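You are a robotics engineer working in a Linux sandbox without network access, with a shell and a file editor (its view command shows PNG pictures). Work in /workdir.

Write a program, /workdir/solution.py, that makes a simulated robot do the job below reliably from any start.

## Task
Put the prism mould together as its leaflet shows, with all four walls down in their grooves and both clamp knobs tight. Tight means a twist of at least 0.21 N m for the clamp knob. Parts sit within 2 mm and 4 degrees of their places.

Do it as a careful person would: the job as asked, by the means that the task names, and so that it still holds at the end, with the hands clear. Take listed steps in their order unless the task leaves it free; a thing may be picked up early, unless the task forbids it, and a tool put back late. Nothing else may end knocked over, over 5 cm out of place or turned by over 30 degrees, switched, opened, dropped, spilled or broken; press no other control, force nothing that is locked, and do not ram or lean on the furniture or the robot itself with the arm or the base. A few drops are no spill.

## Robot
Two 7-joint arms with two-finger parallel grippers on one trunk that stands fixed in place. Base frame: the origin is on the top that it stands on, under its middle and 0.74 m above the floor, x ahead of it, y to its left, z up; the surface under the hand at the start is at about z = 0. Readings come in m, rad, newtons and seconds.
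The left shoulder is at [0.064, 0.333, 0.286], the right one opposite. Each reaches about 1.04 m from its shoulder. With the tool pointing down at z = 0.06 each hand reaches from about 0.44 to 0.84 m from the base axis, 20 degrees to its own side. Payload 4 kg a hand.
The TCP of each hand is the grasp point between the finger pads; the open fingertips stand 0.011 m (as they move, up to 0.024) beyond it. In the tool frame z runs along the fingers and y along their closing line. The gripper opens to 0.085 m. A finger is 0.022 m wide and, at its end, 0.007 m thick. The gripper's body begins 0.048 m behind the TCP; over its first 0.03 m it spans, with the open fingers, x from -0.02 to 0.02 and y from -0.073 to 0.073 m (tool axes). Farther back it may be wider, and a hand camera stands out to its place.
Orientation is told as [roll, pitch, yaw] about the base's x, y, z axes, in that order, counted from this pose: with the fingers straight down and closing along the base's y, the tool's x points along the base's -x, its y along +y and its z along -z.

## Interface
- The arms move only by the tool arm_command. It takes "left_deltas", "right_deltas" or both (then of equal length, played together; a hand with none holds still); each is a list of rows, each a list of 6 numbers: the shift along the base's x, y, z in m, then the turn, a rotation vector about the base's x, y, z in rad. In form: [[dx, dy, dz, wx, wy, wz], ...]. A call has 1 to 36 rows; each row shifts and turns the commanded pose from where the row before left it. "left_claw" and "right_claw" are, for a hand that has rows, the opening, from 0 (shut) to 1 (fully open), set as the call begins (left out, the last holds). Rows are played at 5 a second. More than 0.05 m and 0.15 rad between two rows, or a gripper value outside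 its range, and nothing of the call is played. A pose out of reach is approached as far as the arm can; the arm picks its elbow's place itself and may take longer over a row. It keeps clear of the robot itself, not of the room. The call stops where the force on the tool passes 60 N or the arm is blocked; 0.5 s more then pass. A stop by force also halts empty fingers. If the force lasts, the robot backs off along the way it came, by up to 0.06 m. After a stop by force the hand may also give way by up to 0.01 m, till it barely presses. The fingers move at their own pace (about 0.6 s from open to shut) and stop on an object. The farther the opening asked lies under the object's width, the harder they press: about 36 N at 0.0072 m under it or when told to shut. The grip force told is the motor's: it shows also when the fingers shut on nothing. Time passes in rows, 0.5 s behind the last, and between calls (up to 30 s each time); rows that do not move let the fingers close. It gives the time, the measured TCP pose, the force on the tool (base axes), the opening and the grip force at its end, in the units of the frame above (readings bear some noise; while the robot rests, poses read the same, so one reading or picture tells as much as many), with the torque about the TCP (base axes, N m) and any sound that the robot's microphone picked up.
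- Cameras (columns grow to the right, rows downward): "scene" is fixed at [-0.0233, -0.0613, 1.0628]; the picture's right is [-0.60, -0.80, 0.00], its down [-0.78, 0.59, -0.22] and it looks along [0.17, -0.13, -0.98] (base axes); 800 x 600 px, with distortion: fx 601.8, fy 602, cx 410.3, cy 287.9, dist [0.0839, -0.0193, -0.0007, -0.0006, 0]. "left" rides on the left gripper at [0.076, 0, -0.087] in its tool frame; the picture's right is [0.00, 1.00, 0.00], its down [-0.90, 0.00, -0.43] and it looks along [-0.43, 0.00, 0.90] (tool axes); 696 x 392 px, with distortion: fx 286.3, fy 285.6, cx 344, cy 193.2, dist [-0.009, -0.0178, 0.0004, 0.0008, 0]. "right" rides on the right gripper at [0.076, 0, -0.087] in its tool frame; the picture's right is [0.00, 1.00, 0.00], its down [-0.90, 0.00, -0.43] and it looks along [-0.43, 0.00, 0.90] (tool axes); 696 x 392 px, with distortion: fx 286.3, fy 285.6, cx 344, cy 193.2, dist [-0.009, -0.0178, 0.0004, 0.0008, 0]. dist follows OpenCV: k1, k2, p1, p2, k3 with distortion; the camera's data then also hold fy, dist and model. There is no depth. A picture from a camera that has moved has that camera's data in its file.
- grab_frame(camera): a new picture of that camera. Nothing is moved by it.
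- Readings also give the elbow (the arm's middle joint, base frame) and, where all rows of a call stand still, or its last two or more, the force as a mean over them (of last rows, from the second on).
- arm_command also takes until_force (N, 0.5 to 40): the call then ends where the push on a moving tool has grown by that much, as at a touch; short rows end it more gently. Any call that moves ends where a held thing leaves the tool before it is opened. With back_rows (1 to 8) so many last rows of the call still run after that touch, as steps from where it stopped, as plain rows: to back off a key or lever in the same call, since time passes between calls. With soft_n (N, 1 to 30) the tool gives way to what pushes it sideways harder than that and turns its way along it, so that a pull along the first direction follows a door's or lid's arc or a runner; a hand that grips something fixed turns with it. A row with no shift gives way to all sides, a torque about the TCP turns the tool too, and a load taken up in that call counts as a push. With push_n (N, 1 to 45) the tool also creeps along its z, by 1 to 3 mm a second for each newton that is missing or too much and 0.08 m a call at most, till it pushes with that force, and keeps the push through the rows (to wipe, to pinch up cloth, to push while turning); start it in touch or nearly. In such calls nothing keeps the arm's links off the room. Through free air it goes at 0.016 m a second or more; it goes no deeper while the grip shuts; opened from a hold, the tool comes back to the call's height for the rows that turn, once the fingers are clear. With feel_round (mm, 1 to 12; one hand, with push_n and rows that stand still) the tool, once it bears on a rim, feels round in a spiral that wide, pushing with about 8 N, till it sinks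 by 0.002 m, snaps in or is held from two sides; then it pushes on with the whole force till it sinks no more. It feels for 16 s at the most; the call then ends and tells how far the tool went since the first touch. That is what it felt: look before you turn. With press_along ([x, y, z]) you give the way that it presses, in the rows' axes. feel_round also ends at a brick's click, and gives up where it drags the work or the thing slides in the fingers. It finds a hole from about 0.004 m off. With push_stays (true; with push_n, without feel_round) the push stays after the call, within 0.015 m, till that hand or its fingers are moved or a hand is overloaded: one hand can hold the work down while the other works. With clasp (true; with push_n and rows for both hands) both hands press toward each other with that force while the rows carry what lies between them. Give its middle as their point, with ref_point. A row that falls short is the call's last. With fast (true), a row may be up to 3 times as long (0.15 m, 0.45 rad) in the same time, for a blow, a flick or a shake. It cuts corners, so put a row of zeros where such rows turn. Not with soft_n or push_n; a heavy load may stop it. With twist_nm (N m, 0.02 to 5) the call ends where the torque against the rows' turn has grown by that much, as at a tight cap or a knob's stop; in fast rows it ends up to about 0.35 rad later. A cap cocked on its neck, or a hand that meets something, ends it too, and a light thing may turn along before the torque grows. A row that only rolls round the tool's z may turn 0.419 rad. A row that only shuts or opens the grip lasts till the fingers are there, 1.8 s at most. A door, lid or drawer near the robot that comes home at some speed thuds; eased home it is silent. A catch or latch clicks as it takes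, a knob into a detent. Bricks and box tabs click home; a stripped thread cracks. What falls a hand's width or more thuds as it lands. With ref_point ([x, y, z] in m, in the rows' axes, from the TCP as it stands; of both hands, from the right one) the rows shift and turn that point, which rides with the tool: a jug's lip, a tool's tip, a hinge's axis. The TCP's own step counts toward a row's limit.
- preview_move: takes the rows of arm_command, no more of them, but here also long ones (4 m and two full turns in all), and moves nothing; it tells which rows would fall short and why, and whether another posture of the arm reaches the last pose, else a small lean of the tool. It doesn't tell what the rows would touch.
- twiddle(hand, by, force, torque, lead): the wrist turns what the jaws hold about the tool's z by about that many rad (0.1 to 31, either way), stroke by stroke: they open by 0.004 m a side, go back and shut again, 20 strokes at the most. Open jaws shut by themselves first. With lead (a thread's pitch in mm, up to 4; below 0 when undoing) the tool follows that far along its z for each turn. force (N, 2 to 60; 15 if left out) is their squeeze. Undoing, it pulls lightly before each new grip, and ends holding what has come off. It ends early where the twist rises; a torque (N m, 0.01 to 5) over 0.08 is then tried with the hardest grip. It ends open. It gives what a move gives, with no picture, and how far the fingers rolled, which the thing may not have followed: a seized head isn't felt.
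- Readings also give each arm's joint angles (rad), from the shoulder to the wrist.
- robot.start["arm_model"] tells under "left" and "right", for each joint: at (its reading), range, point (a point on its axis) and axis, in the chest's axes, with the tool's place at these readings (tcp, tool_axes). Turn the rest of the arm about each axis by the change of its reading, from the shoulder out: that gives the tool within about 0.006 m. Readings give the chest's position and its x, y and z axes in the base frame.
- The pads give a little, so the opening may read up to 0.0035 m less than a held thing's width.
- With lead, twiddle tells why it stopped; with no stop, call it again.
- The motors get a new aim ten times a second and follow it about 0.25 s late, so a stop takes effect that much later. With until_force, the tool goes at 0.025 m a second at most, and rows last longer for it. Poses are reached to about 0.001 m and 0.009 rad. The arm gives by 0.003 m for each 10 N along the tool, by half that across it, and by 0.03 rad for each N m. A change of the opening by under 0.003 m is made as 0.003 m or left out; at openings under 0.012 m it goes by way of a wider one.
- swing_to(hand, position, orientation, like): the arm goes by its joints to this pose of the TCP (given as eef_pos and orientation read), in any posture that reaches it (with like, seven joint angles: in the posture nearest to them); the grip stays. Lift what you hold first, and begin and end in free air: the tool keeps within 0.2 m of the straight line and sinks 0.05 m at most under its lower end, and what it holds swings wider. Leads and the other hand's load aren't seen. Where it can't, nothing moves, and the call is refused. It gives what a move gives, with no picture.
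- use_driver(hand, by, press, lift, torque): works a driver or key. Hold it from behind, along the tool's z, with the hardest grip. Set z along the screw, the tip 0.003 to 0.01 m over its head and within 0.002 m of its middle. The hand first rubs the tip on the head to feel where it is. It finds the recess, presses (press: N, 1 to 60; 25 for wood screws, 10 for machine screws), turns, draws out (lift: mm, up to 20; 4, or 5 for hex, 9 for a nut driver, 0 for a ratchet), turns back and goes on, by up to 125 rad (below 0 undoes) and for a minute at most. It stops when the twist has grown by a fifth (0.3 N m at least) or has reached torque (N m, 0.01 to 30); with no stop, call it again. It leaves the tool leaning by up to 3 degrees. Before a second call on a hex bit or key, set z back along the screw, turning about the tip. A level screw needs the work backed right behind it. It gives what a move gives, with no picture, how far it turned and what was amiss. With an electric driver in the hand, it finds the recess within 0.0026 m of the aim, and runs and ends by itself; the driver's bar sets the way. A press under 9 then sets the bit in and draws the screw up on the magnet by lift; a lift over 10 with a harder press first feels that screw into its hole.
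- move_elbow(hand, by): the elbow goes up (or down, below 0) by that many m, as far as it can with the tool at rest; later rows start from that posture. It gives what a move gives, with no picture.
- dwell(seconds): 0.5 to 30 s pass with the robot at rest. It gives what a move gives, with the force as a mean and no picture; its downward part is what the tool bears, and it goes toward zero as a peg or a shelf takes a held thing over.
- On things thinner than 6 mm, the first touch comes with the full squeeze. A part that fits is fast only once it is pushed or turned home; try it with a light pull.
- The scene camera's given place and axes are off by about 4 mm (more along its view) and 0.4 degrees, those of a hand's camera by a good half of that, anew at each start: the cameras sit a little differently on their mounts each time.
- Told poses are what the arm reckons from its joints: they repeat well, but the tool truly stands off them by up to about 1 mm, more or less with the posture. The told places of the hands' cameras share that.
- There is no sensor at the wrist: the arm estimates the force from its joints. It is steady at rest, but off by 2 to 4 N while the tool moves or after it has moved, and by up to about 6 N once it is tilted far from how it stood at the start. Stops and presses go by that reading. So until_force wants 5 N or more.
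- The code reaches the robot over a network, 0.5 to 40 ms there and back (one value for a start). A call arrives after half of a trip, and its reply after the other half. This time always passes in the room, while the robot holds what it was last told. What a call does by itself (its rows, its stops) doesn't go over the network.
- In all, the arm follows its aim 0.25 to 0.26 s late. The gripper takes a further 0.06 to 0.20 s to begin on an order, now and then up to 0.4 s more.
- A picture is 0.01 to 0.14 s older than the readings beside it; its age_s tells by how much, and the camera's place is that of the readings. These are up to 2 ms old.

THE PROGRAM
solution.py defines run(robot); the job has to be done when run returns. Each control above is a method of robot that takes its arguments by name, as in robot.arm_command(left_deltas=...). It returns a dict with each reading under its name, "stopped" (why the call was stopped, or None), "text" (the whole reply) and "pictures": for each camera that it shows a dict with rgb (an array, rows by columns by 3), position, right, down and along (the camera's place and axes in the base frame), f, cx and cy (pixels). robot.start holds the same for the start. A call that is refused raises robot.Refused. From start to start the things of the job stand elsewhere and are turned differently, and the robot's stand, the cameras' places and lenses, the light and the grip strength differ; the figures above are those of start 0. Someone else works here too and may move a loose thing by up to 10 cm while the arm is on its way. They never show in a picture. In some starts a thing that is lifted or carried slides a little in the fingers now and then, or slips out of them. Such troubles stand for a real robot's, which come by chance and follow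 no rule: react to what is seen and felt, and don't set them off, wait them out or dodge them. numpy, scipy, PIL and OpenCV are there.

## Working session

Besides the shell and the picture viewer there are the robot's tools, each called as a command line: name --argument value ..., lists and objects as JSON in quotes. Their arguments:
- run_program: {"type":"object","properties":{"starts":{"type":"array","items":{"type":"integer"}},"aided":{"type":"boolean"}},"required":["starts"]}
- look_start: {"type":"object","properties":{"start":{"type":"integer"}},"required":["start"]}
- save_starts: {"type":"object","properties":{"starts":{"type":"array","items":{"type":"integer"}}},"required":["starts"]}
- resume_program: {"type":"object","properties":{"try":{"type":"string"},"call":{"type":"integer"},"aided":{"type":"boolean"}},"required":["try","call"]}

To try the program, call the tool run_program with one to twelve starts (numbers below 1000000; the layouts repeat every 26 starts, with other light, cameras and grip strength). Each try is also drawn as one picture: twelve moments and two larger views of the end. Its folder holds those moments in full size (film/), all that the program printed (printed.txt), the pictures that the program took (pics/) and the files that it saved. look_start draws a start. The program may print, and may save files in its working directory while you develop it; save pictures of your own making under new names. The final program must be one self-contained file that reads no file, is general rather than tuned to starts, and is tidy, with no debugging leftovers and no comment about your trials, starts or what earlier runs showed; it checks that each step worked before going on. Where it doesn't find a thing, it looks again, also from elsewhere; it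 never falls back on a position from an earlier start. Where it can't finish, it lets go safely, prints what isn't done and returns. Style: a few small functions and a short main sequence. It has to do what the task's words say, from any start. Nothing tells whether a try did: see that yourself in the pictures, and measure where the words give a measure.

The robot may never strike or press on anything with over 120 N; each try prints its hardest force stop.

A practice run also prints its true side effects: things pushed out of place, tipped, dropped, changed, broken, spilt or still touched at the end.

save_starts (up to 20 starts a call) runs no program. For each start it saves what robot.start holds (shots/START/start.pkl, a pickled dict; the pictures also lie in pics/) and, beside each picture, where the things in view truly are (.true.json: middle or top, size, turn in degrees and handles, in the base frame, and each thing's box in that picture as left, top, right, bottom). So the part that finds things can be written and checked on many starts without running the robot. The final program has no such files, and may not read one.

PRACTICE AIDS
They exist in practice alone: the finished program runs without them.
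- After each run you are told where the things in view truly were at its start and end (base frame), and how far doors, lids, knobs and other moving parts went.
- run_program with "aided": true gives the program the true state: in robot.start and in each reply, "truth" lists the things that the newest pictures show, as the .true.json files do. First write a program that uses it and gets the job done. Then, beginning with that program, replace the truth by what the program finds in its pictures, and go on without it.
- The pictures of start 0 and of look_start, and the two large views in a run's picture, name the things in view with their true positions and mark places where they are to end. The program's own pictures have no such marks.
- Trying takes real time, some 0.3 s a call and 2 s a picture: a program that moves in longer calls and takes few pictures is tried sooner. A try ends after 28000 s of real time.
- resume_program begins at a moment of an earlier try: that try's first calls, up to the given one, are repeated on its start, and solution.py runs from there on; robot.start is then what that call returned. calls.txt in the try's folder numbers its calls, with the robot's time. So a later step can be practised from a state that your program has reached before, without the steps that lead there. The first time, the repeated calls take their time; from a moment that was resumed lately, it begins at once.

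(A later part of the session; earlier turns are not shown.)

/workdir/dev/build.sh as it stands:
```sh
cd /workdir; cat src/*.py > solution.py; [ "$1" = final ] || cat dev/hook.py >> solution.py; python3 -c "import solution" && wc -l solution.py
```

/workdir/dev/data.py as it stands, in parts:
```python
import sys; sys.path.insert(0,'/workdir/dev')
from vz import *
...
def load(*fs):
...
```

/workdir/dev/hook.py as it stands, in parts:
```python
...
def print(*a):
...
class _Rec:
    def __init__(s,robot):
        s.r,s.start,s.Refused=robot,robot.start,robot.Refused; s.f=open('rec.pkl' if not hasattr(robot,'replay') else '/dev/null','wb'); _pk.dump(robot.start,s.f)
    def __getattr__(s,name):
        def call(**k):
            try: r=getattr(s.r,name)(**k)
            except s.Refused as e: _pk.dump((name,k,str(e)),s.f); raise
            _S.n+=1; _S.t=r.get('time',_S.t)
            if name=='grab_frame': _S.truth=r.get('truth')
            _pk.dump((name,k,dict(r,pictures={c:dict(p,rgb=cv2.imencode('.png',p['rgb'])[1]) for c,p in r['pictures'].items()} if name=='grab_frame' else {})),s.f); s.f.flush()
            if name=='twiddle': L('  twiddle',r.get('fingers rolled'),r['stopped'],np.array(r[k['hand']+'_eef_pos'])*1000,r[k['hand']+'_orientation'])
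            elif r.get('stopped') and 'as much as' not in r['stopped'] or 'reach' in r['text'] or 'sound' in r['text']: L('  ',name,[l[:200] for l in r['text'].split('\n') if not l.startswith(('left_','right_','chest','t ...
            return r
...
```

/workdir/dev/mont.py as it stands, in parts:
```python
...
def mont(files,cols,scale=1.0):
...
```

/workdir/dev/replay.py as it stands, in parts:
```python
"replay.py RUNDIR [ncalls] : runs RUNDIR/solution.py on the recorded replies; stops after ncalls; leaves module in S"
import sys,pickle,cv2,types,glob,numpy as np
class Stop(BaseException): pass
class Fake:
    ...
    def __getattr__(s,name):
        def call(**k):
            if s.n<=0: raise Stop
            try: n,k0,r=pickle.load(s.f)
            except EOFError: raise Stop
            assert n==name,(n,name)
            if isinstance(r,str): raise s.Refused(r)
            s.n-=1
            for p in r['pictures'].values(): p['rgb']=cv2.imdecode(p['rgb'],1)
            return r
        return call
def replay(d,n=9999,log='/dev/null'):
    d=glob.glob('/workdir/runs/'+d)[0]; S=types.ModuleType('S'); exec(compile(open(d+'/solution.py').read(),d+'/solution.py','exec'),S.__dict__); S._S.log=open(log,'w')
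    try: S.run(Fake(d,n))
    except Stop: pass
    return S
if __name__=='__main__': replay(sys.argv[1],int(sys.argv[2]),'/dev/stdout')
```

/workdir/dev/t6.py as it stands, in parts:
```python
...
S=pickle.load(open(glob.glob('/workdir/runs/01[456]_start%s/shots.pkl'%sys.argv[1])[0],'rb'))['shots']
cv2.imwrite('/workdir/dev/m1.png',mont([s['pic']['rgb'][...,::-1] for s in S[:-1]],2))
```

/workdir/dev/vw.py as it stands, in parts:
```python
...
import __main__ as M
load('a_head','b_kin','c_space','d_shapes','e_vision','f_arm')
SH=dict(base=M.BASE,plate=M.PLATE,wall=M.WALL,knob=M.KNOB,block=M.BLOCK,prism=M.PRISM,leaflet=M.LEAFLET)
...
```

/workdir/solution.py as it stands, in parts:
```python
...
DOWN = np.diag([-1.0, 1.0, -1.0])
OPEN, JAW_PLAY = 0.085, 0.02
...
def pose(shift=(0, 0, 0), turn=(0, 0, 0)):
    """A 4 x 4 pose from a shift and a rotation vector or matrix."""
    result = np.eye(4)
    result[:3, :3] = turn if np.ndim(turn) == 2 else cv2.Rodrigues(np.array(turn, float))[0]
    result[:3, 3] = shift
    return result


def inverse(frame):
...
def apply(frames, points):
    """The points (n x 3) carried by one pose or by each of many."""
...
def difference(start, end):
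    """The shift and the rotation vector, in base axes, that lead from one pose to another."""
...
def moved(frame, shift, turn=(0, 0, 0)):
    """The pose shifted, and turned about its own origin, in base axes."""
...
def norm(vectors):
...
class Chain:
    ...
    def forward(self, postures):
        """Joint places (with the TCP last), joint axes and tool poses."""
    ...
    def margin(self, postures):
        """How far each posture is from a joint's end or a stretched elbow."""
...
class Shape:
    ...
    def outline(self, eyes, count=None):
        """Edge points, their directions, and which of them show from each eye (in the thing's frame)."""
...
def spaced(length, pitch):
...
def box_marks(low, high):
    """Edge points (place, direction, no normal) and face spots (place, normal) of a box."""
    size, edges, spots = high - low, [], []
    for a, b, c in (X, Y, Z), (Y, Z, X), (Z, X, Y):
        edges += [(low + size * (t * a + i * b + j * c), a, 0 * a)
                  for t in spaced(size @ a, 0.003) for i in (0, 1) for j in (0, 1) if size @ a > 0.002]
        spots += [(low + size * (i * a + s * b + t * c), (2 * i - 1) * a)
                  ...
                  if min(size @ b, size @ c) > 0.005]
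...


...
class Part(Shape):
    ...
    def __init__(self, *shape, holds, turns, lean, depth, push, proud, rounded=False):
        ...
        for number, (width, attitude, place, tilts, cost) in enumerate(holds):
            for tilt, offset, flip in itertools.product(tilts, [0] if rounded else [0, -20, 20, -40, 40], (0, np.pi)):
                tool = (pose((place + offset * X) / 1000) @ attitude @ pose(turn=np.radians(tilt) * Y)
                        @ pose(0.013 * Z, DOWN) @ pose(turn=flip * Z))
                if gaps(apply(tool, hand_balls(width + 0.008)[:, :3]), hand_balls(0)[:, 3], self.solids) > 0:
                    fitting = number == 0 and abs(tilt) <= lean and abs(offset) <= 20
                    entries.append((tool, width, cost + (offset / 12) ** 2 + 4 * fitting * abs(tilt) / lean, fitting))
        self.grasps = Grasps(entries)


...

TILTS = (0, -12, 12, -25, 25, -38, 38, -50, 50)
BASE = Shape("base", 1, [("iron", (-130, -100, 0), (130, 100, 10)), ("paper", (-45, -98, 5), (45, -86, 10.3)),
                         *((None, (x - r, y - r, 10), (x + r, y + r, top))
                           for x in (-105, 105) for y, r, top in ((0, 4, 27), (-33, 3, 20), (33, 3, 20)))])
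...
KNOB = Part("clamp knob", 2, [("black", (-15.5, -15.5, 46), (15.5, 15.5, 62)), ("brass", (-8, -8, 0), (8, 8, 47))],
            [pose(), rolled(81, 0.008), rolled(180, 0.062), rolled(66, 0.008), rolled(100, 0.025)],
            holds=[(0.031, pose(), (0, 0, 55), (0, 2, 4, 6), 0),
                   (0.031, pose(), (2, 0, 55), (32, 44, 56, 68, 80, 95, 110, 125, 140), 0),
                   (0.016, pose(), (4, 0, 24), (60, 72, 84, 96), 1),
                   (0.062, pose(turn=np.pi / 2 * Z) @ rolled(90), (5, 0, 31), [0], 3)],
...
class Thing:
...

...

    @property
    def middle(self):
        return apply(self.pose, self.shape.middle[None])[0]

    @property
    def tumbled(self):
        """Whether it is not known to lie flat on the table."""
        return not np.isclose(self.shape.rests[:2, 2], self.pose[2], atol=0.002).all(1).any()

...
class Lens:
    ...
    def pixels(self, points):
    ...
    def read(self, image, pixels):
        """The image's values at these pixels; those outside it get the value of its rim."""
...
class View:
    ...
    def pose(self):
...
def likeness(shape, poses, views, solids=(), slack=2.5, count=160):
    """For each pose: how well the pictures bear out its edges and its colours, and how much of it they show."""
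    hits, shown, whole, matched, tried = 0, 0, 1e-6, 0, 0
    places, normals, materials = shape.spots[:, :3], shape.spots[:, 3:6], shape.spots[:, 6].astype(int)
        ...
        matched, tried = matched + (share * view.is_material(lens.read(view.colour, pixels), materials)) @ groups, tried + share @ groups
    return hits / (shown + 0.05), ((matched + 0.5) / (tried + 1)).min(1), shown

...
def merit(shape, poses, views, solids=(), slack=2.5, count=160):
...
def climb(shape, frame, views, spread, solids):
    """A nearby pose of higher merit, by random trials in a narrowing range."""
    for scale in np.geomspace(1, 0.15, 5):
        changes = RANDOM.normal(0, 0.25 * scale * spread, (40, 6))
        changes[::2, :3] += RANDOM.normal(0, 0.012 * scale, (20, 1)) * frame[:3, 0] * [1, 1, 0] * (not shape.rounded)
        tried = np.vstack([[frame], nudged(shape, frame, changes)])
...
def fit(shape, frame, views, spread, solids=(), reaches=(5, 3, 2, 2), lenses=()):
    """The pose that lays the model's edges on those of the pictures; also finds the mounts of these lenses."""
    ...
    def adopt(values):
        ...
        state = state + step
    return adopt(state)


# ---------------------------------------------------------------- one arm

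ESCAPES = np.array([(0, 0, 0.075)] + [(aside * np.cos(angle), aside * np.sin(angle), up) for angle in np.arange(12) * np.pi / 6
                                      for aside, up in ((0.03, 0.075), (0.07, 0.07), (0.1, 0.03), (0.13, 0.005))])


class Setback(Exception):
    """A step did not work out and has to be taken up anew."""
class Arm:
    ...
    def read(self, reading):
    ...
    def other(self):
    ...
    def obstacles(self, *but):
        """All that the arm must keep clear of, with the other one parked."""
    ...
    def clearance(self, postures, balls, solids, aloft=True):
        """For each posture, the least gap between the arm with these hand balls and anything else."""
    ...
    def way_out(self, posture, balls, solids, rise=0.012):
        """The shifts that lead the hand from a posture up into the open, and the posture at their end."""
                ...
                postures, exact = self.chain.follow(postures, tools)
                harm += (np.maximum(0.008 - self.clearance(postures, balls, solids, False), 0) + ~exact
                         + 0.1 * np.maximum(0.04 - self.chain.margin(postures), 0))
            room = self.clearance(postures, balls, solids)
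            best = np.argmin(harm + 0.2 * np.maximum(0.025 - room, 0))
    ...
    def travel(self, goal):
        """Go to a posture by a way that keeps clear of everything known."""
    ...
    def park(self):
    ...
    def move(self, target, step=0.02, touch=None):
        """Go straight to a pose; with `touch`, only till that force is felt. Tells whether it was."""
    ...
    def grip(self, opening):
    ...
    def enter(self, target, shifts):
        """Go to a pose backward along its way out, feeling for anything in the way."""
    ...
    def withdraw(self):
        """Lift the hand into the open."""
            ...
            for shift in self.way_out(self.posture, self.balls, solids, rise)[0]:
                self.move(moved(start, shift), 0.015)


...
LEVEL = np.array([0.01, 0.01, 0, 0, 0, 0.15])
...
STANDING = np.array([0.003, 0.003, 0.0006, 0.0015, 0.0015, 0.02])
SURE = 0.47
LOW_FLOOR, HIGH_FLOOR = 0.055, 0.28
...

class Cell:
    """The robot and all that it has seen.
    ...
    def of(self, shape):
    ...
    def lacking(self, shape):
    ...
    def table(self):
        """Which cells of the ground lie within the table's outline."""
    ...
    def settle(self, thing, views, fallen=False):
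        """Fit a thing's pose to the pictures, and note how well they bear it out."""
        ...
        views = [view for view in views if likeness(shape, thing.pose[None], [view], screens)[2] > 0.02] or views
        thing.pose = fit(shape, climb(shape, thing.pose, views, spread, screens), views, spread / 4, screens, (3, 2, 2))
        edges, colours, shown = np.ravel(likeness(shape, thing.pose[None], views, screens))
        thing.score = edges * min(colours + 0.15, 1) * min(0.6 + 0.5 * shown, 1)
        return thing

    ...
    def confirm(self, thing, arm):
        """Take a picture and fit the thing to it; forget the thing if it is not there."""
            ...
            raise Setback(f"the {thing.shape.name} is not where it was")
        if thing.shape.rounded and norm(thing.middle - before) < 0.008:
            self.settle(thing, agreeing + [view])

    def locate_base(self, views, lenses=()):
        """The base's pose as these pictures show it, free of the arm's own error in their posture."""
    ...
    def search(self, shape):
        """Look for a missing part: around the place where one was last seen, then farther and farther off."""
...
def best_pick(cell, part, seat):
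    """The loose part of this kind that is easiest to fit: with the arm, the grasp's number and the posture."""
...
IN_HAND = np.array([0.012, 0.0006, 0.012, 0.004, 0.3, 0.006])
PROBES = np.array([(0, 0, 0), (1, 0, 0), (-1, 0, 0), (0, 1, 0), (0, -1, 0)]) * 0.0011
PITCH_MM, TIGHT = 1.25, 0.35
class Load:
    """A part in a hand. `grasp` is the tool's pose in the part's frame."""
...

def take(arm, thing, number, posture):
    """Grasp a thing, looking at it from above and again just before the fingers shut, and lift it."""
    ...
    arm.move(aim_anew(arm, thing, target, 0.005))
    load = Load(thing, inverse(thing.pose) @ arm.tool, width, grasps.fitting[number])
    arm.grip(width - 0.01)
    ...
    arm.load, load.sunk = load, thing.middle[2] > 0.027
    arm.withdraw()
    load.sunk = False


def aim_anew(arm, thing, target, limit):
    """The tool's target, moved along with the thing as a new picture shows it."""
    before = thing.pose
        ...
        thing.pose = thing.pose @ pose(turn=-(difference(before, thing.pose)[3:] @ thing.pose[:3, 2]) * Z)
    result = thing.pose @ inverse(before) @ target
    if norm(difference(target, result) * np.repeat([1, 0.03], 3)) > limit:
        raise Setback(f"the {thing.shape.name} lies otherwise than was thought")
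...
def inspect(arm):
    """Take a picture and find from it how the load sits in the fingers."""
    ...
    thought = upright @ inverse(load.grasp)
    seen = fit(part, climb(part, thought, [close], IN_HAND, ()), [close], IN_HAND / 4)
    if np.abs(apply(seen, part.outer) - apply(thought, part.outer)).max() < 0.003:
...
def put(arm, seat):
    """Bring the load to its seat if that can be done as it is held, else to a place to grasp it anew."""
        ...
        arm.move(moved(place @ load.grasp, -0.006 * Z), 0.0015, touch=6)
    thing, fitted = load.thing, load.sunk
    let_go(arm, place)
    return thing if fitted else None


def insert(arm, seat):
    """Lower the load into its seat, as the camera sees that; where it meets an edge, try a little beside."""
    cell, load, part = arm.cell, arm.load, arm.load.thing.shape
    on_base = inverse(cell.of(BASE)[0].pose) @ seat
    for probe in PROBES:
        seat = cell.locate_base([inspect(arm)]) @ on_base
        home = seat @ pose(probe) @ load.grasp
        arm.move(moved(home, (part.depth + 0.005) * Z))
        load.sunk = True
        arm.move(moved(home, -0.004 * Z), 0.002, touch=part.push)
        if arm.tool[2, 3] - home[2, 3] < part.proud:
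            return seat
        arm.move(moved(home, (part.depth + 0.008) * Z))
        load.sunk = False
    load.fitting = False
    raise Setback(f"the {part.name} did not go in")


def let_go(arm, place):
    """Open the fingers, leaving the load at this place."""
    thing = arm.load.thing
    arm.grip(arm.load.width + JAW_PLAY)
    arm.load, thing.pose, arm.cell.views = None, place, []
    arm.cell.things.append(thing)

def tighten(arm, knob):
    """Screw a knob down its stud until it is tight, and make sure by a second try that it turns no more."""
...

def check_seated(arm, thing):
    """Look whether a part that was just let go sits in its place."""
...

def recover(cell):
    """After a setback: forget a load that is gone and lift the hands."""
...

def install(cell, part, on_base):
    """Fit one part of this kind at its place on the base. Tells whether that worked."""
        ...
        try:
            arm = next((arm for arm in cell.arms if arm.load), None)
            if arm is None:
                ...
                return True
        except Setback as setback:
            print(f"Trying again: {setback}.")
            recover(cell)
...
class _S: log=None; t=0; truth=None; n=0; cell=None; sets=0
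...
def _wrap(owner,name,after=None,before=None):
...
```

```bash
cd /workdir && cat > dev/pics.py <<'P'
"pics.py RUN n1 n2 .. : montage of pictures (call numbers as in log) with believed things drawn"
import sys; sys.path.insert(0,'/workdir/dev')
from replay import *
from mont import mont
def draw(S,v,items,k=1,edges=False):
    im=np.clip((np.maximum(v.light[...,::-1],0)**(1/2.2))*140,0,255).astype(np.uint8); im[~v.free]=im[~v.free]*.85+[35,0,0]
    if edges: im[v.edge_gaps.min(-1)==0]=(0,255,255)
    im=cv2.resize(im,None,fx=k,fy=k,interpolation=cv2.INTER_CUBIC)
    for sh,T,*col in items:
        L=S.inverse(v.pose)@T; P,_,ok=sh.outline(S.inverse(L)[:3,3]); u=((v.lens.pixels(S.apply(L,P[ok]))+.5)*k).astype(int); u=u[(u>=0).all(1)&(u<im.shape[1::-1]).all(1)]
        im[u[:,1],u[:,0]]=col[0] if col else (0,0,255)
    return im
def collect(run,ns,k=1):
    ims=[]; orig=Fake.__getattr__; st={'n':0}
    d=glob.glob('/workdir/runs/'+run)[0]; S=types.ModuleType('S'); exec(compile(open(d+'/solution.py').read(),d+'/solution.py','exec'),S.__dict__); S._S.log=open('/dev/null','w')
    def ga(s,name):
        if S._S.n in ns:
            ns.remove(S._S.n); c=S._S.cell; im=draw(S,st['v'],[(t.shape,t.pose) for t in c.things]+[(a.load.thing.shape,a.load.thing.pose,(0,255,0)) for a in c.arms if a.load],k); cv2.putText(im,str(S._S.n),(5,20),0,.6,(0,255,255),2); ims.append(im)
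        return orig(s,name)
    S._wrap(S.Cell,'snap',lambda r,*a,**k:st.update(v=r)); Fake.__getattr__=ga
    try: S.run(Fake(d,max(ns)))
    except Stop: pass
    Fake.__getattr__=orig
    return ims
if __name__=='__main__':
    ims=[]; k=1
    for a in sys.argv[1:]:
        if ':' not in a: k=float(a); continue
        run,ns=a.split(':'); ims+=collect(run,[int(n) for n in ns.split(',')],k)
    cv2.imwrite('/workdir/dev/m1.png',mont(ims,max(1,int(2.05/k))))
P
cd dev; OMP_NUM_THREADS=1 python3 pics.py 017_start2:129,133,141,145,150,90; grep -n -B12 -A12 -m1 'stopped\|slipped\|refused' ../runs/017_start20/log.txt | cut -c1-200; grep '!!' ../runs/017_start20/log.txt ../runs/017_start23/log.txt | cut -c20-200
```

```text
103-275   464   touch [-1.1   0.35 23.82  1.7   2.45 -1.61] [ 0.3 -0.1  0.1]
104-278   466   inspect [ -21.33   -0.17    4.02   -3.71 -127.72    2.22] 0.0101 wall at [ 280.6 -203.5   67.2] yaw 89.7 tilt 7.2 | err [ -0.4  -0.5 -12.8] yaw -90.0 tilt 16
105-278   466   base [ 305.09 -221.24    0.17] [ 0.08 -0.02] -90.29
106-280   471   touch [-0.37  0.48 13.72  2.53  1.49 -0.31] [ 0.   0.3 -3.3]
107-283   473   inspect [   0.62   -0.1    -2.94    0.71 -209.73    1.99] 0.0101 wall at [ 279.5 -225.5   81.3] yaw 89.7 tilt 12.0 | err [-0.5 -5.5 -9.7] yaw -90.0 tilt 12
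108-283   473   base [ 304.73 -220.91    0.17] [ 0.26 -0.29] -90.13
109-285   479   touch [-0.65 -0.05 15.64  3.43 -3.62 -1.2 ] [ 1.1 -1.1  0.8]
110-288   481   inspect [ -9.65  -0.17   1.26  -0.46 -69.17   2.74] 0.0101 wall at [ 277.6 -215.5   71.5] yaw 89.7 tilt 4.0 | err [ -0.4  -1.5 -15.5] yaw -90.0 tilt 15
111-288   481   base [ 304.15 -220.82    0.16] [ 0.31 -0.48] -90.11
112-290   487   touch [-0.42  0.84 12.92  7.68 -2.42 -2.35] [ 1.2  2.9 -0.7]
113-291   488 !! Trying again: the wall did not go in.
114-295   492   inspect [ 0.02 -0.02 -0.    0.03  0.02 -0.32] 0.0101 wall at [ 340.8 -255.5  160.5] yaw 89.8 tilt 0.1 | err [ -0.2  -2.5 -14.5] yaw -90.0 tilt 11
115:298   503    swing_to ['heard: thud', 'stopped (left hand): the held thing left the tool; the commanded pose is now the measured one']
116-298   503 !! Trying again: the left arm was stopped: stopped (left hand): the held thing left the tool; the commanded pose is now the measured one.
117-299   504  detect ['wall'] 0 cpu 0.0
118-305   518  detect ['wall'] 1 cpu 0.1
119-305   518   found wall 0.90 [601.77 -69.19  19.17] [-0.01 -0.07  1.  ]
120-305   518 take left wall [601.77 -69.19  19.17] grasp 1 tilt 4 [ 0.6   1.11  0.    0.88 -0.07  1.13 -0.44]
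121-311   531   confirm 0.78 wall at [602.6 -69.7  18.2] yaw -7.3 tilt 2.0 | err [ 0.6 -1.7 -1.8] yaw -7.0 tilt 0
122-316   538   confirm 0.89 wall at [602.6 -70.   16.7] yaw -7.4 tilt 5.5 | err [ 0.6 -2.  -3.3] yaw -7.0 tilt 0
123-320   545   width 0.0101 34.5
124-322   546   inspect [-0.18  0.46  0.03  0.14 -0.11  1.19] 0.0101 wall at [637.7 -10.   97.9] yaw -7.5 tilt 5.4 | err [ 0.7 -1.  -0.1] yaw -8.0 tilt 5
125-327   553   inspect [  -3.79   -0.02    2.04   -0.84 -127.53    2.67] 0.0101 wall at [ 309.7 -219.7  151.1] yaw -90.2 tilt 7.4 | err [-0.3  0.3  4.1] yaw -90.0 tilt 3
126-332   560   inspect [ 1.33  0.1   2.59  0.06 46.24 -1.89] 0.0101 wall at [ 279.2 -221.1   75.9] yaw -90.0 tilt 2.6 | err [-0.8 -0.1  1.9] yaw -90.0 tilt 5
127-332   560   base [ 305.15 -221.09    0.08] [0.11 0.11] -90.15
/log.txt:233   396 !! Trying again: the wall did not go in.
/log.txt:291   488 !! Trying again: the wall did not go in.
/log.txt:298   503 !! Trying again: the left arm was stopped: stopped (left hand): the held thing left the tool; the commanded pose is now the measured one.
/log.txt:347   586 !! Trying again: the left arm was stopped: it fell short.
/log.txt:392   650 !! Trying again: the wall did not go in.
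/log.txt:449   722 !! Trying again: the wall did not go in.
/log.txt:507   802 !! Trying again: the wall did not go in.
/log.txt:517   816 !! Trying again: the left hand met something on its way.
/log.txt:526   828 !! Trying again: the left hand met something on its way.
/log.txt:529   830 !! Trying again: there is no place for the wall.
/log.txt:531   832 !! Trying again: there is no place for the wall.
/log.txt:533   840 !! Not done: wall 3, wall 4, the left knob, the right knob.
/log.txt: 79   160 !! Trying again: the end plate is not where it was.
/log.txt:184   318 !! Trying again: the wall did not go in.
/log.txt:201   347 !! Trying again: the wall lies otherwise than was thought.
/log.txt:284   464 !! Trying again: the wall did not go in.
/log.txt:342   551 !! Trying again: the wall did not go in.
/log.txt:375   598 !! Trying again: the right arm was stopped: it fell short.
/log.txt:401   635 !! Trying again: the wall does not sit in its place.
/log.txt:445   694 !! Trying again: the wall did not go in.
/log.txt:453   707 !! Trying again: the right hand met something on its way.
/log.txt:473   734 !! Trying again: the wall lies otherwise than was thought.
/log.txt:486   751 !! Trying again: the right arm was stopped: stopped in row 5 (right hand): the held thing left the tool; the commanded pose is now the measured one.
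/log.txt:533   816 !! Trying again: the wall does not sit in its place.
/log.txt:539   827 !! Trying again: the wall lies otherwise than was thought.
/log.txt:549   842 !! Trying again: the wall lies otherwise than was thought.
/log.txt:553   849 !! Not done: wall 2, wall 3, wall 4, the left knob, the right knob.Traceback (most recent call last):
  File "/workdir/dev/pics.py", line 29, in <module>
    run,ns=a.split(':'); ims+=collect(run,[int(n) for n in ns.split(',')],k)
                              ~~~~~~~^^^^^^^^^^^^^^^^^^^^^^^^^^^^^^^^^^^^^^^
  File "/workdir/dev/pics.py", line 21, in collect
    try: S.run(Fake(d,max(ns)))
               ~~~~^^^^^^^^^^^
  File "/workdir/dev/replay.py", line 7, in __init__
    def __init__(s,d,n): s.f=open(d+'/rec.pkl','rb'); s.start=pickle.load(s.f); s.n=n
                             ~~~~^^^^^^^^^^^^^^^^^^^
FileNotFoundError: [Errno 2] No such file or directory: '/workdir/runs/017_start2/rec.pkl'
```

View /workdir/dev/m1.png

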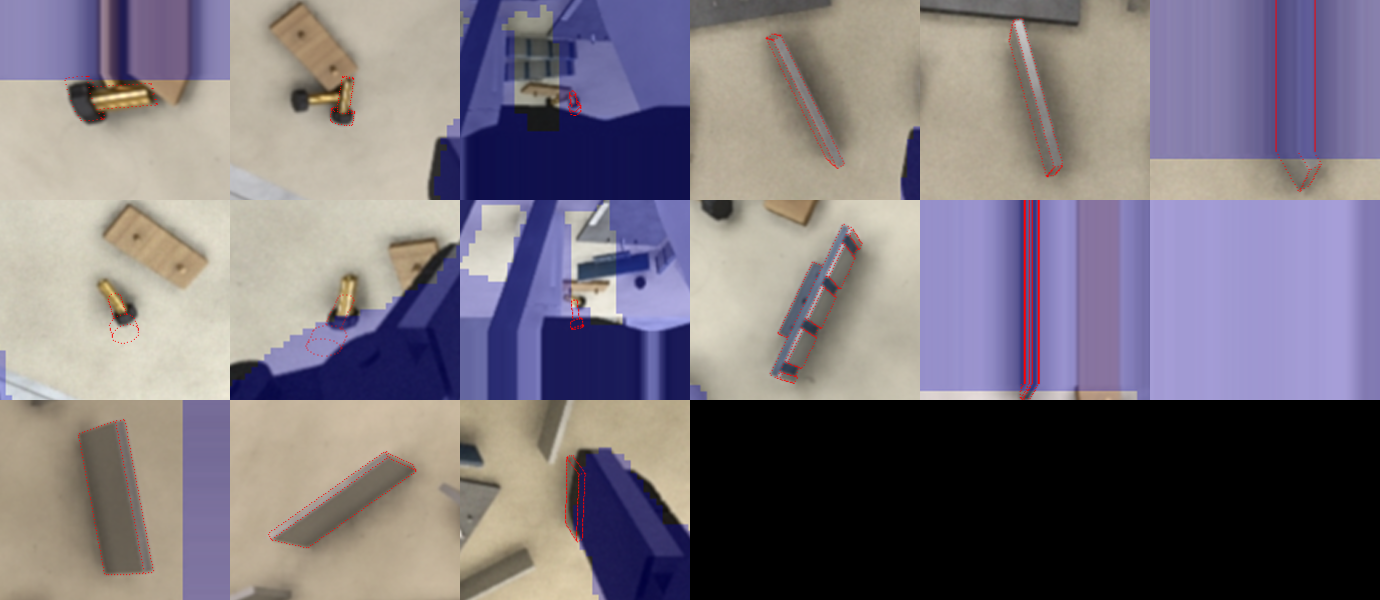

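```bash
cd /workdir && ls -la runs/017_start2; ls runs/017_start2/pics | grep png | tr '\n' ' '; grep -c grab_frame runs/017_start2/calls.txt; sed -n 125,135p runs/017_start2/calls.txt; sed -n '/^332/,/^392/p' runs/017_start20/log.txt | cut -c1-250 | head -30
```

```text
total 1460
drwxr-xr-x  4 agent agent    4096 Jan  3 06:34 .
drwxr-xr-x 42 agent agent    4096 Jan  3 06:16 ..
-rw-r--r--  1 agent agent   12420 Jan  1  1970 calls.txt
drwxr-xr-x  2 agent agent    4096 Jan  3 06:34 film
-rw-r--r--  1 agent agent 1340940 Jan  1  1970 film.png
-rw-r--r--  1 agent agent   27171 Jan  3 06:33 log.txt
drwxr-xr-x  2 agent agent   12288 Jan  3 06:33 pics
-rw-r--r--  1 agent agent      75 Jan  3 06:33 printed.txt
-rw-r--r--  1 agent agent   70537 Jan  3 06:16 solution.py
000_left.png 000_right.png 000_scene.png 010_right.png 016_right.png 022_right.png 031_right.png 040_left.png 045_left.png 049_left.png 055_left.png 063_left.png 067_left.png 071_left.png 077_right.png 081_right.png 085_right.png 093_right.png 097_right.png 103_right.png 108_right.png 112_right.png 119_right.png 125_right.png 129_right.png 135_right.png 138_right.png 142_right.png 149_right.png 156_right.png 160_right.png 165_right.png 169_right.png 173_right.png 179_right.png 184_right.png 190_right.png 195_right.png 202_right.png 206_right.png 212_right.png 217_right.png 221_right.png 227_right.png 231_right.png 235_right.png 241_right.png 246_right.png 251_right.png 257_right.png 263_right.png 265_right.png 267_right.png 269_right.png 272_right.png 274_right.png 279_right.png 291_right.png 296_right.png 301_right.png 305_right.png 309_right.png 315_right.png 320_right.png 325_right.png 330_right.png 337_right.png 343_right.png 347_right.png 353_right.png 356_right.png 360_right.png 365_right.png 370_right.png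 376_right.png 381_right.png 387_right.png 392_right.png 404_right.png 408_right.png 413_right.png 417_right.png 421_right.png 426_right.png 431_right.png 436_right.png 441_right.png 448_right.png 451_right.png 463_right.png 467_right.png 473_right.png 476_right.png 480_right.png 485_right.png 491_right.png 497_right.png 501_right.png 506_right.png 509_right.png 513_right.png 518_right.png 524_right.png 529_right.png 536_right.png 540_right.png 545_right.png 552_right.png 557_right.png 561_right.png 566_right.png 569_right.png 573_right.png 578_right.png 584_right.png 589_right.png 594_right.png 600_right.png 602_right.png 604_right.png 606_right.png 608_right.png 610_right.png 612_right.png 614_right.png 617_right.png 619_right.png 621_right.png 125
125 225.4 s arm_command
126 227.4 s swing_to
127 229.5 s swing_to
128 230.5 s dwell
129 230.5 s grab_frame
130 231.3 s arm_command
131 235.3 s arm_command
132 236.3 s dwell
133 236.3 s grab_frame
134 237.1 s arm_command
135 238.6 s arm_command
332   560   inspect [ 1.33  0.1   2.59  0.06 46.24 -1.89] 0.0101 wall at [ 279.2 -221.1   75.9] yaw -90.0 tilt 2.6 | err [-0.8 -0.1  1.9] yaw -90.0 tilt 5
332   560   base [ 305.15 -221.09    0.08] [0.11 0.11] -90.15
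334   564   touch [ 0.09  0.66 24.86 -4.67 -0.85  3.09] [-1.2  1.3 -0.9]
337   566   inspect [  5.95  -0.03   2.02   0.6  240.18  -0.77] 0.0101 wall at [ 280.1 -222.6   75.9] yaw -90.0 tilt 14.0 | err [ 0.1 -0.6 -1.1] yaw -90.0 tilt 14
337   566   base [ 305.27 -220.96   -0.13] [-0.07  0.04] -90.14
339   571   touch [ -0.03  -1.35  22.92 -10.03   0.46  -1.57] [-1.4 -1.6 -2.5]
342   573   inspect [  6.11   0.17  -1.18  -0.79 256.55  -3.28] 0.0101 wall at [ 280.1 -223.8   77.7] yaw -90.0 tilt 14.6 | err [ 0.1 -0.8 -1.3] yaw -90.0 tilt 14
342   573   base [ 305.68 -220.97   -0.28] [0.08 0.22] -90.11
344   580   inserted [-0.28  0.01 -1.3  -6.43 -1.36  0.61] [-3.2  2.6  2.4]
344   580   let go [ 280.68 -220.92    9.72] [-0.28  0.01 -1.3  -6.43 -1.36  0.61]
347   586 !! Trying again: the left arm was stopped: it fell short.
348   586 take left wall [ 280.67 -220.92   29.72] grasp 0 tilt 0 [ 0.7   1.3  -1.29  1.23  1.22  1.41 -0.3 ]
352   592   confirm 0.50 wall at [ 276.3 -219.6   31.6] yaw 87.6 tilt 3.3 | err [ -0.7 -46.6   1.6] yaw -92.0 tilt 0
356   598   confirm 0.53 wall at [ 276.2 -218.8   29.9] yaw 87.4 tilt 4.1 | err [ -0.8 -45.8  -0.1] yaw -92.0 tilt 0
360   604   width 0.0101 34.9
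362   605   inspect [ 23.4    0.24   1.61   0.82 -33.29  -2.2 ] 0.0101 wall at [ 336.3 -208.4  146.4] yaw 87.5 tilt 3.4 | err [ -2.7 -70.4   2.4] yaw -92.0 tilt 4
365   607   inspect [ -1.87   0.32   4.92   0.61 114.42   0.35] 0.0101 wall at [ 281.  -217.5  148.2] yaw 90.0 tilt 6.6 | err [ -0.  -66.5  -3.8] yaw -90.0 tilt 2
369   612   inspect [-0.98 -0.04 -3.47 -1.26 44.37 -2.01] 0.0101 wall at [ 281.4 -219.8   81.6] yaw 90.1 tilt 2.5 | err [ -0.6 -63.8  -8.4] yaw -90.0 tilt 5
369   612   base [ 304.77 -219.81    0.08] [-0.03 -0.04] -90.27
371   619   touch [ 0.24 -0.1   7.25 13.42  1.59  0.85] [0.4 0.7 0.3]
374   621   inspect [  -8.3    -0.      0.09    1.54 -189.84    0.8 ] 0.0101 wall at [ 280.3 -216.    79. ] yaw 89.6 tilt 10.9 | err [ -0.7 -58.  -16. ] yaw -90.0 tilt 15
374   621   base [ 301.97 -222.89   -0.03] [0.17 0.03] -92.73
376   627   touch [ 0.08  0.26 10.88 13.34 -2.34  1.6 ] [-1.5  0.2 -0.9]
379   629   inspect [  1.63   0.08   2.49   0.76 -95.88  -2.29] 0.0101 wall at [ 276.9 -225.    74.8] yaw 87.4 tilt 5.5 | err [ -3.1 -62.  -16.2] yaw -93.0 tilt 15
379   629   base [ 300.36 -219.9    -0.01] [-0.03  0.02] -92.31
381   636   touch [-0.38 -0.39  9.81  4.07 -1.47  1.07] [-0.9  0.5  2.9]
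384   638   inspect [-30.44  -0.16  -0.36   0.34 -74.23   1.2 ] 0.0101 wall at [ 277.6 -191.6   73.6] yaw 87.6 tilt 4.0 | err [ -1.4 -32.6 -19.4] yaw -92.0 tilt 15
384   638   base [ 300.38 -220.71   -0.03] [0.01 0.04] -92.41
386   642   touch [ 1.16  1.21 28.37  0.43  0.96  1.57] [0.  2.8 1.5]
389   644   inspect [-14.38  -0.06   4.1   -0.3   71.89   1.02] 0.0101 wall at [ 274.7 -204.7   70.7] yaw 87.6 tilt 4.1 | err [ -1.3 -20.7  -3.3] yaw -92.0 tilt 15
```

```bash
cd /workdir && cat > dev/raw.py <<'P'
import sys,glob,cv2,json; sys.path.insert(0,'/workdir/dev')
from mont import mont
def files(run):
    d=glob.glob('/workdir/runs/'+run)[0]
    ns=[int(l.split()[0]) for l in open(d+'/calls.txt') if 'grab_frame' in l]
    return dict(zip(ns,sorted([f for f in glob.glob(d+'/pics/*.png') if '/000_' not in f],key=lambda f:int(f.split('/')[-1].split('_')[0]))))
if __name__=='__main__':
    ims=[]
    for a in sys.argv[1:]:
        run,ns=a.split(':'); F=files(run)
        for n in ns.split(','): im=cv2.imread(F[int(n)]); cv2.putText(im,n,(5,20),0,.6,(0,255,255),2); ims.append(im)
    cv2.imwrite('/workdir/dev/m1.png',mont(ims,2))
P
python3 dev/raw.py 017_start2:133,145 017_start20:342,352; sed -n 342,352p runs/017_start20/calls.txt
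```

```text
342 573.4 s grab_frame
343 574.7 s arm_command
344 580.2 s arm_command
345 582.4 s arm_command
346 583.2 s arm_command
347 585.5 s arm_command
348 586.3 s arm_command
349 589.6 s arm_command
350 591.0 s swing_to
351 592.0 s dwell
352 592.0 s grab_frame
```

View /workdir/dev/m1.png

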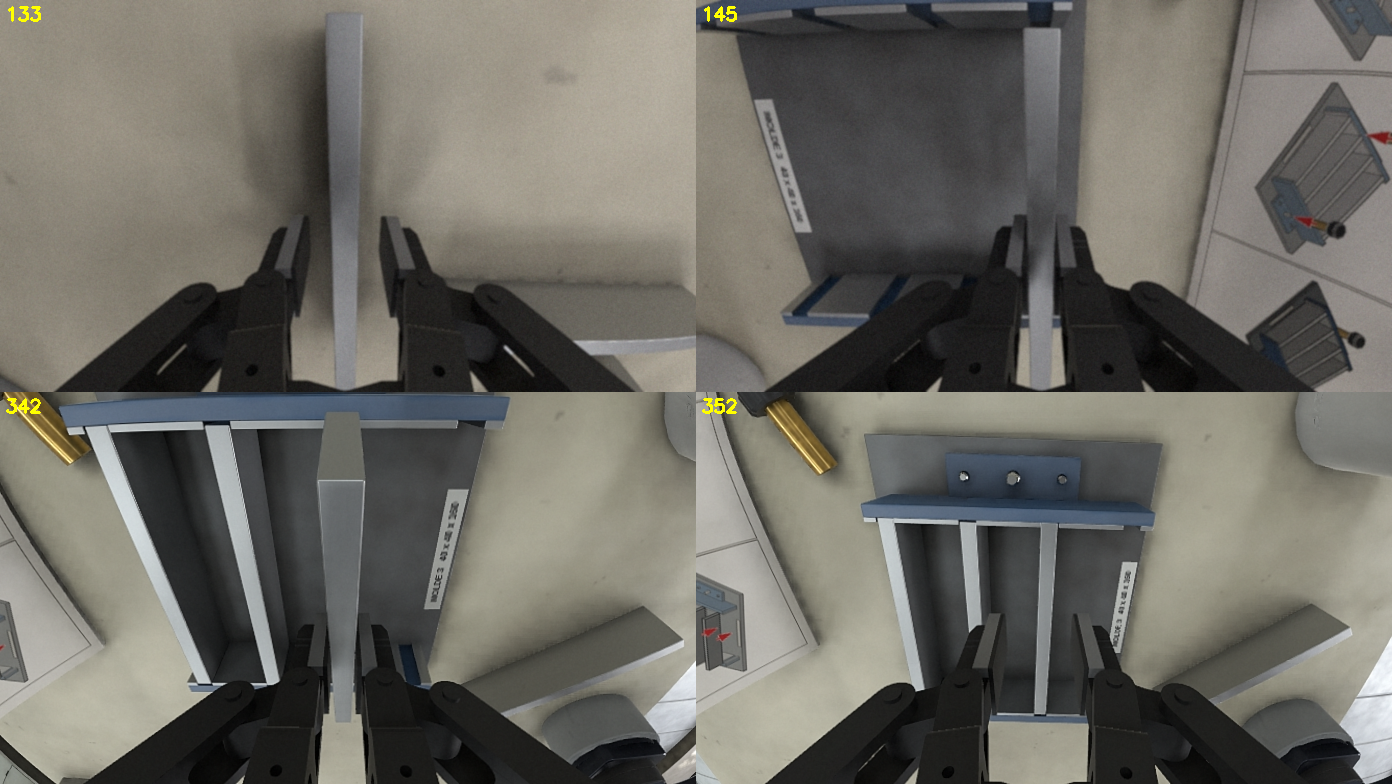

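```bash
cd /workdir && cat > dev/ed.py <<'P'
def ed(f,*pairs):
    f='/workdir/'+(f if '/' in f else 'src/%s.py'%f); s=open(f).read()
    for a,b in zip(pairs[::2],pairs[1::2]):
        if isinstance(a,tuple):
            i=s.index(a[0]); j=s.index(a[1],i+1) if a[1] else len(s); s=s[:i]+b+s[j:]
        else:
            assert a in s,(f,a); s=s.replace(a,b)
    open(f,'w').write(s)
P
python3 - <<'P'
import sys; sys.path.insert(0,'dev')
from ed import ed
ed('d_shapes',"for t in spaced(size @ a, 0.003) for i","for t in spaced(np.sqrt(size @ a), 0.011) for i",
'''[0] if rounded else [0, -20, 20, -40, 40], (0, np.pi)):
                tool = (pose((place + offset * X) / 1000) @ attitude @ pose(turn=np.radians(tilt) * Y)
                        @ pose(0.013 * Z, DOWN) @ pose(turn=flip * Z))
''','''[0] if rounded else [3, -20, 20, -40, 40], (0, np.pi)):
                tool = pose(np.divide(place, 1000)) @ attitude @ pose(turn=flip * Z) @ pose(-offset / 1000 * X)
                tool = tool @ pose(turn=np.radians(tilt if rounded and not flip else -tilt) * Y) @ pose(0.013 * Z, DOWN)
''',"cost + (offset / 12) ** 2 + 4 * fitting * abs(tilt) / lean","cost + (offset / 12) ** 2 + 4 * fitting * abs(tilt - tilts[0]) / lean",
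"TILTS = (0, -12, 12,","TILTS = (12, 0, -12,")
ed('e_vision',"hits / (shown + 0.05)","hits / (shown + 0.15)","hits, shown, whole, matched, tried = 0, 0, 1e-6, 0, 0","hits = shown = matched = tried = 0",
'''    return adopt(state)
''','''    return adopt(state)


def refine(shape, frame, views, spread, solids=()):
    """The pose fitted to the pictures; it leaves its neighbourhood only for a clearly better one."""
    found = np.array([fit(shape, start, views, spread / 4, solids, (4, 2, 2))
                      for start in (frame, climb(shape, frame, views, spread, solids))])
    return found[np.argmax(merit(shape, found, views, solids, 1.5, None) + [0.025, 0])]
''',
'''(40, 6))''','''(tries, 6))''','''(20, 1))''','''(tries // 2, 1))''',
'''    for scale in np.geomspace(1, 0.15, 5):
''','''    tries = 40 if len(views) > 2 else 200
    for scale in np.geomspace(1, 0.15, 5):
''')
ed('g_cell',('        thing.pose = fit(shape, climb','        return thing'),'''        thing.pose = refine(shape, thing.pose, views, spread, screens)
        thing.score = merit(shape, thing.pose[None], views, screens)[0]
''',"SURE = 0.47","SURE = 0.45",
'''        if thing.shape.rounded and norm(thing.middle - before) < 0.008:
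            self.settle(thing, agreeing + [view])
''','''        if norm(thing.middle - before) < 0.006:
            self.settle(thing, agreeing[-4 if thing.shape.rounded or thing.tumbled else -1:] + [view], thing.tumbled)
''',
'''        thing.score = merit(''','''        flat = laid_flat(shape, thing.pose)
        if fallen and not shape.rounded and np.abs(apply(flat, shape.outer) - apply(thing.pose, shape.outer)).max() < 0.0065:
            thing.pose = refine(shape, flat, views, LEVEL, screens)
        thing.score = merit(''',
'''class Cell:''','''def laid_flat(shape, frame):
    """The nearest pose in which the thing lies on the table."""
    frame = frame @ shape.turns[((frame @ shape.turns)[:, 2, :3] @ shape.rests[:, 2, :3].T).max(1).argmax()]
    rest = shape.rests[(shape.rests[:, 2, :3] @ frame[2, :3]).argmax()]
    flat = pose(turn=np.arctan2(frame[1, 0], frame[0, 0]) * Z) @ rest
    return moved(flat, ((frame - flat) @ [*shape.middle, 1])[:3] * [1, 1, 0])


class Cell:''',
'''        flat = laid_flat(shape, thing.pose)
        if fallen and not shape.rounded and np.abs(apply(flat, shape.outer) - apply(thing.pose, shape.outer)).max() < 0.0065:
            thing.pose = refine(shape, flat, views, LEVEL, screens)
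''','''        if fallen and not shape.rounded and thing.distance(laid_flat(shape, thing.pose)) < 0.0065:
            thing.pose = refine(shape, laid_flat(shape, thing.pose), views, LEVEL, screens)
''')
ed('d_shapes','''    @property
    def solids(self):''','''    def distance(self, place):
        """The farthest that a point of this part is from where it would be at that place."""
        return norm(apply(place @ self.shape.turns, self.shape.outer) - apply(self.pose, self.shape.outer)).max(1).min()

    @property
    def solids(self):''',"self.shape.rests[:2, 2], self.pose[2], atol=0.002).all(1).any()","self.shape.rests[:2, None, 2], (self.pose @ self.shape.turns)[:, 2], atol=0.002).all(-1).any()")
ed('f_arm','''                harm += (np.maximum(0.008 - self.clearance(postures, balls, solids, False), 0) + ~exact
                         + 0.1 * np.maximum(0.04 - self.chain.margin(postures), 0))
''','''                room = self.clearance(postures, balls, solids, False)
                harm += np.maximum(0.008 - room, 0) + (room < 0) + 0.05 * ~exact + 0.1 * np.maximum(0.04 - self.chain.margin(postures), 0)
''','''                self.move(moved(start, shift), 0.015)
''','''                if self.move(moved(start, shift), touch=20):
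                    raise Setback(f"the {self.name} hand is held back")
''')
ed('i_work',('def take(','    load = Load('),'''def approach(arm, thing, number, posture):
    """Bring the open fingers round a thing, looking at it from above and again once they are there."""
    grasps = thing.shape.grasps
    thing.pose = arm.chain.forward(posture)[2][0] @ inverse(grasps.tools[number])
    shifts, hover = arm.way_out(posture, grasps.hands[number], arm.obstacles())
    arm.other.park()
    arm.grip(grasps.widths[number] + JAW_PLAY)
    arm.travel(hover)
    arm.enter(aim_anew(arm, thing, grasps.tools[number], 0.008), shifts)
    arm.move(aim_anew(arm, thing, grasps.tools[number], 0.005))


def take(arm, thing, number, posture):
    """Grasp a thing and lift it."""
    approach(arm, thing, number, posture)
    cell, grasps = arm.cell, thing.shape.grasps
    width = grasps.widths[number]
''',
"def aim_anew(arm, thing, target, limit):","def aim_anew(arm, thing, grasp, limit):",
'''    result = thing.pose @ inverse(before) @ target
    if norm(difference(target, result) *''','''    if norm(difference(before @ grasp, thing.pose @ grasp) *''',"    return result\n","    return thing.pose @ grasp\n",
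"seen = fit(part, climb(part, thought, [close], IN_HAND, ()), [close], IN_HAND / 4)","seen = refine(part, thought, [close], IN_HAND)",
('def insert(','def let_go'),'''def insert(arm, seat):
    """Lower the load into its seat as the camera sees that; after a miss, aim a little beside."""
    cell, load, part = arm.cell, arm.load, arm.load.thing.shape
    on_base = inverse(cell.of(BASE)[0].pose) @ seat
    seat = cell.locate_base([inspect(arm)]) @ on_base
    home = seat @ pose(PROBES[load.thing.failures % len(PROBES)]) @ load.grasp
    above = moved(home, (part.depth + 0.005) * Z)
    if norm(difference(arm.aim, above) * np.repeat([1, 0.1], 3)) > 0.01:
        raise Setback(f"the {part.name} has shifted")
    arm.move(above)
    load.sunk = True
    arm.move(moved(home, -0.004 * Z), 0.002, touch=part.push)
    if arm.tool[2, 3] - home[2, 3] > part.proud:
        load.thing.failures += 1
        load.fitting = load.thing.failures % 3 > 0
        raise Setback(f"the {part.name} did not go in")
    return seat


''',"PROBES = np.array([(0, 0, 0), (1,","PROBES = np.array([(0, 0, 0), (0, 0, 0), (1,",
'''    thing, fitted = load.thing, load.sunk
    let_go(arm, place)
    return thing if fitted else None
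''','''    let_go(arm, place)
''',
'''    arm.load, thing.pose, arm.cell.views = None, place, []
''','''    thing.pose, thing.fitted = place, arm.load.sunk
    arm.load, arm.cell.views = None, []
''',
('def check_seated(','def recover'),'''def check_seated(arm, thing, seat):
    """Look whether a part sits in its place."""
    arm.withdraw()
    arm.cell.confirm(thing, arm)
    thing.fitted = thing.distance(seat) < 0.005
    if not thing.fitted:
        raise Setback(f"the {thing.shape.name} does not sit in its place")
    thing.pose = seat


''',
'''            arm.withdraw()


def install''','''            arm.withdraw()
            if arm.load:
                arm.load.sunk = False


def install''',
('            arm = next((arm','        except Setback as setback:\n            print(f"Trying'),'''            arm = bring(cell, part, seat)
            thing = occupant(cell, part, seat)
            if thing and part is KNOB:
                tighten(arm, thing)
            if thing:
                check_seated(arm, thing, seat)
                return True
            arm.withdraw()
''',
'def install(','''def occupant(cell, part, seat):
    return next((thing for thing in cell.of(part) if thing.fitted and thing.distance(seat) < 0.02), None)


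def bring(cell, part, seat):
    """Carry a part of this kind to its seat or one stage toward it, unless one is there. Gives the arm at work."""
    if occupant(cell, part, seat):
        return min(cell.arms, key=lambda arm: norm((arm.tool - seat)[:3, 3]))
    arm = next((arm for arm in cell.arms if arm.load), None)
    if arm is None:
        if cell.lacking(part):
            cell.search(part)
        arm, *pick = best_pick(cell, part, seat)
        take(arm, *pick)
    put(arm, seat)
    return arm


def install(''')
ed('dev/hook.py',"rgb=cv2.imencode('.png',p['rgb'])[1]","rgb=None","_pk.dump(robot.start,s.f)","_pk.dump(dict(robot.start,pictures={c:dict(p,rgb=None) for c,p in robot.start['pictures'].items()}),s.f)","'sound' in","'heard' in")
ed('dev/replay.py',"s.n=n\n","s.n=n; s.pics=list(files(d.split('/')[-1]).values()); [p.update(rgb=cv2.imread(f'{d}/pics/000_{c}.png')[...,::-1].copy()) for c,p in s.start['pictures'].items()]\n","cv2.imdecode(p['rgb'],1)","cv2.imread(s.pics.pop(0))[...,::-1].copy()","class Stop","from raw import files\nclass Stop")
P
sh dev/build.sh
```

```text
1353 solution.py
```

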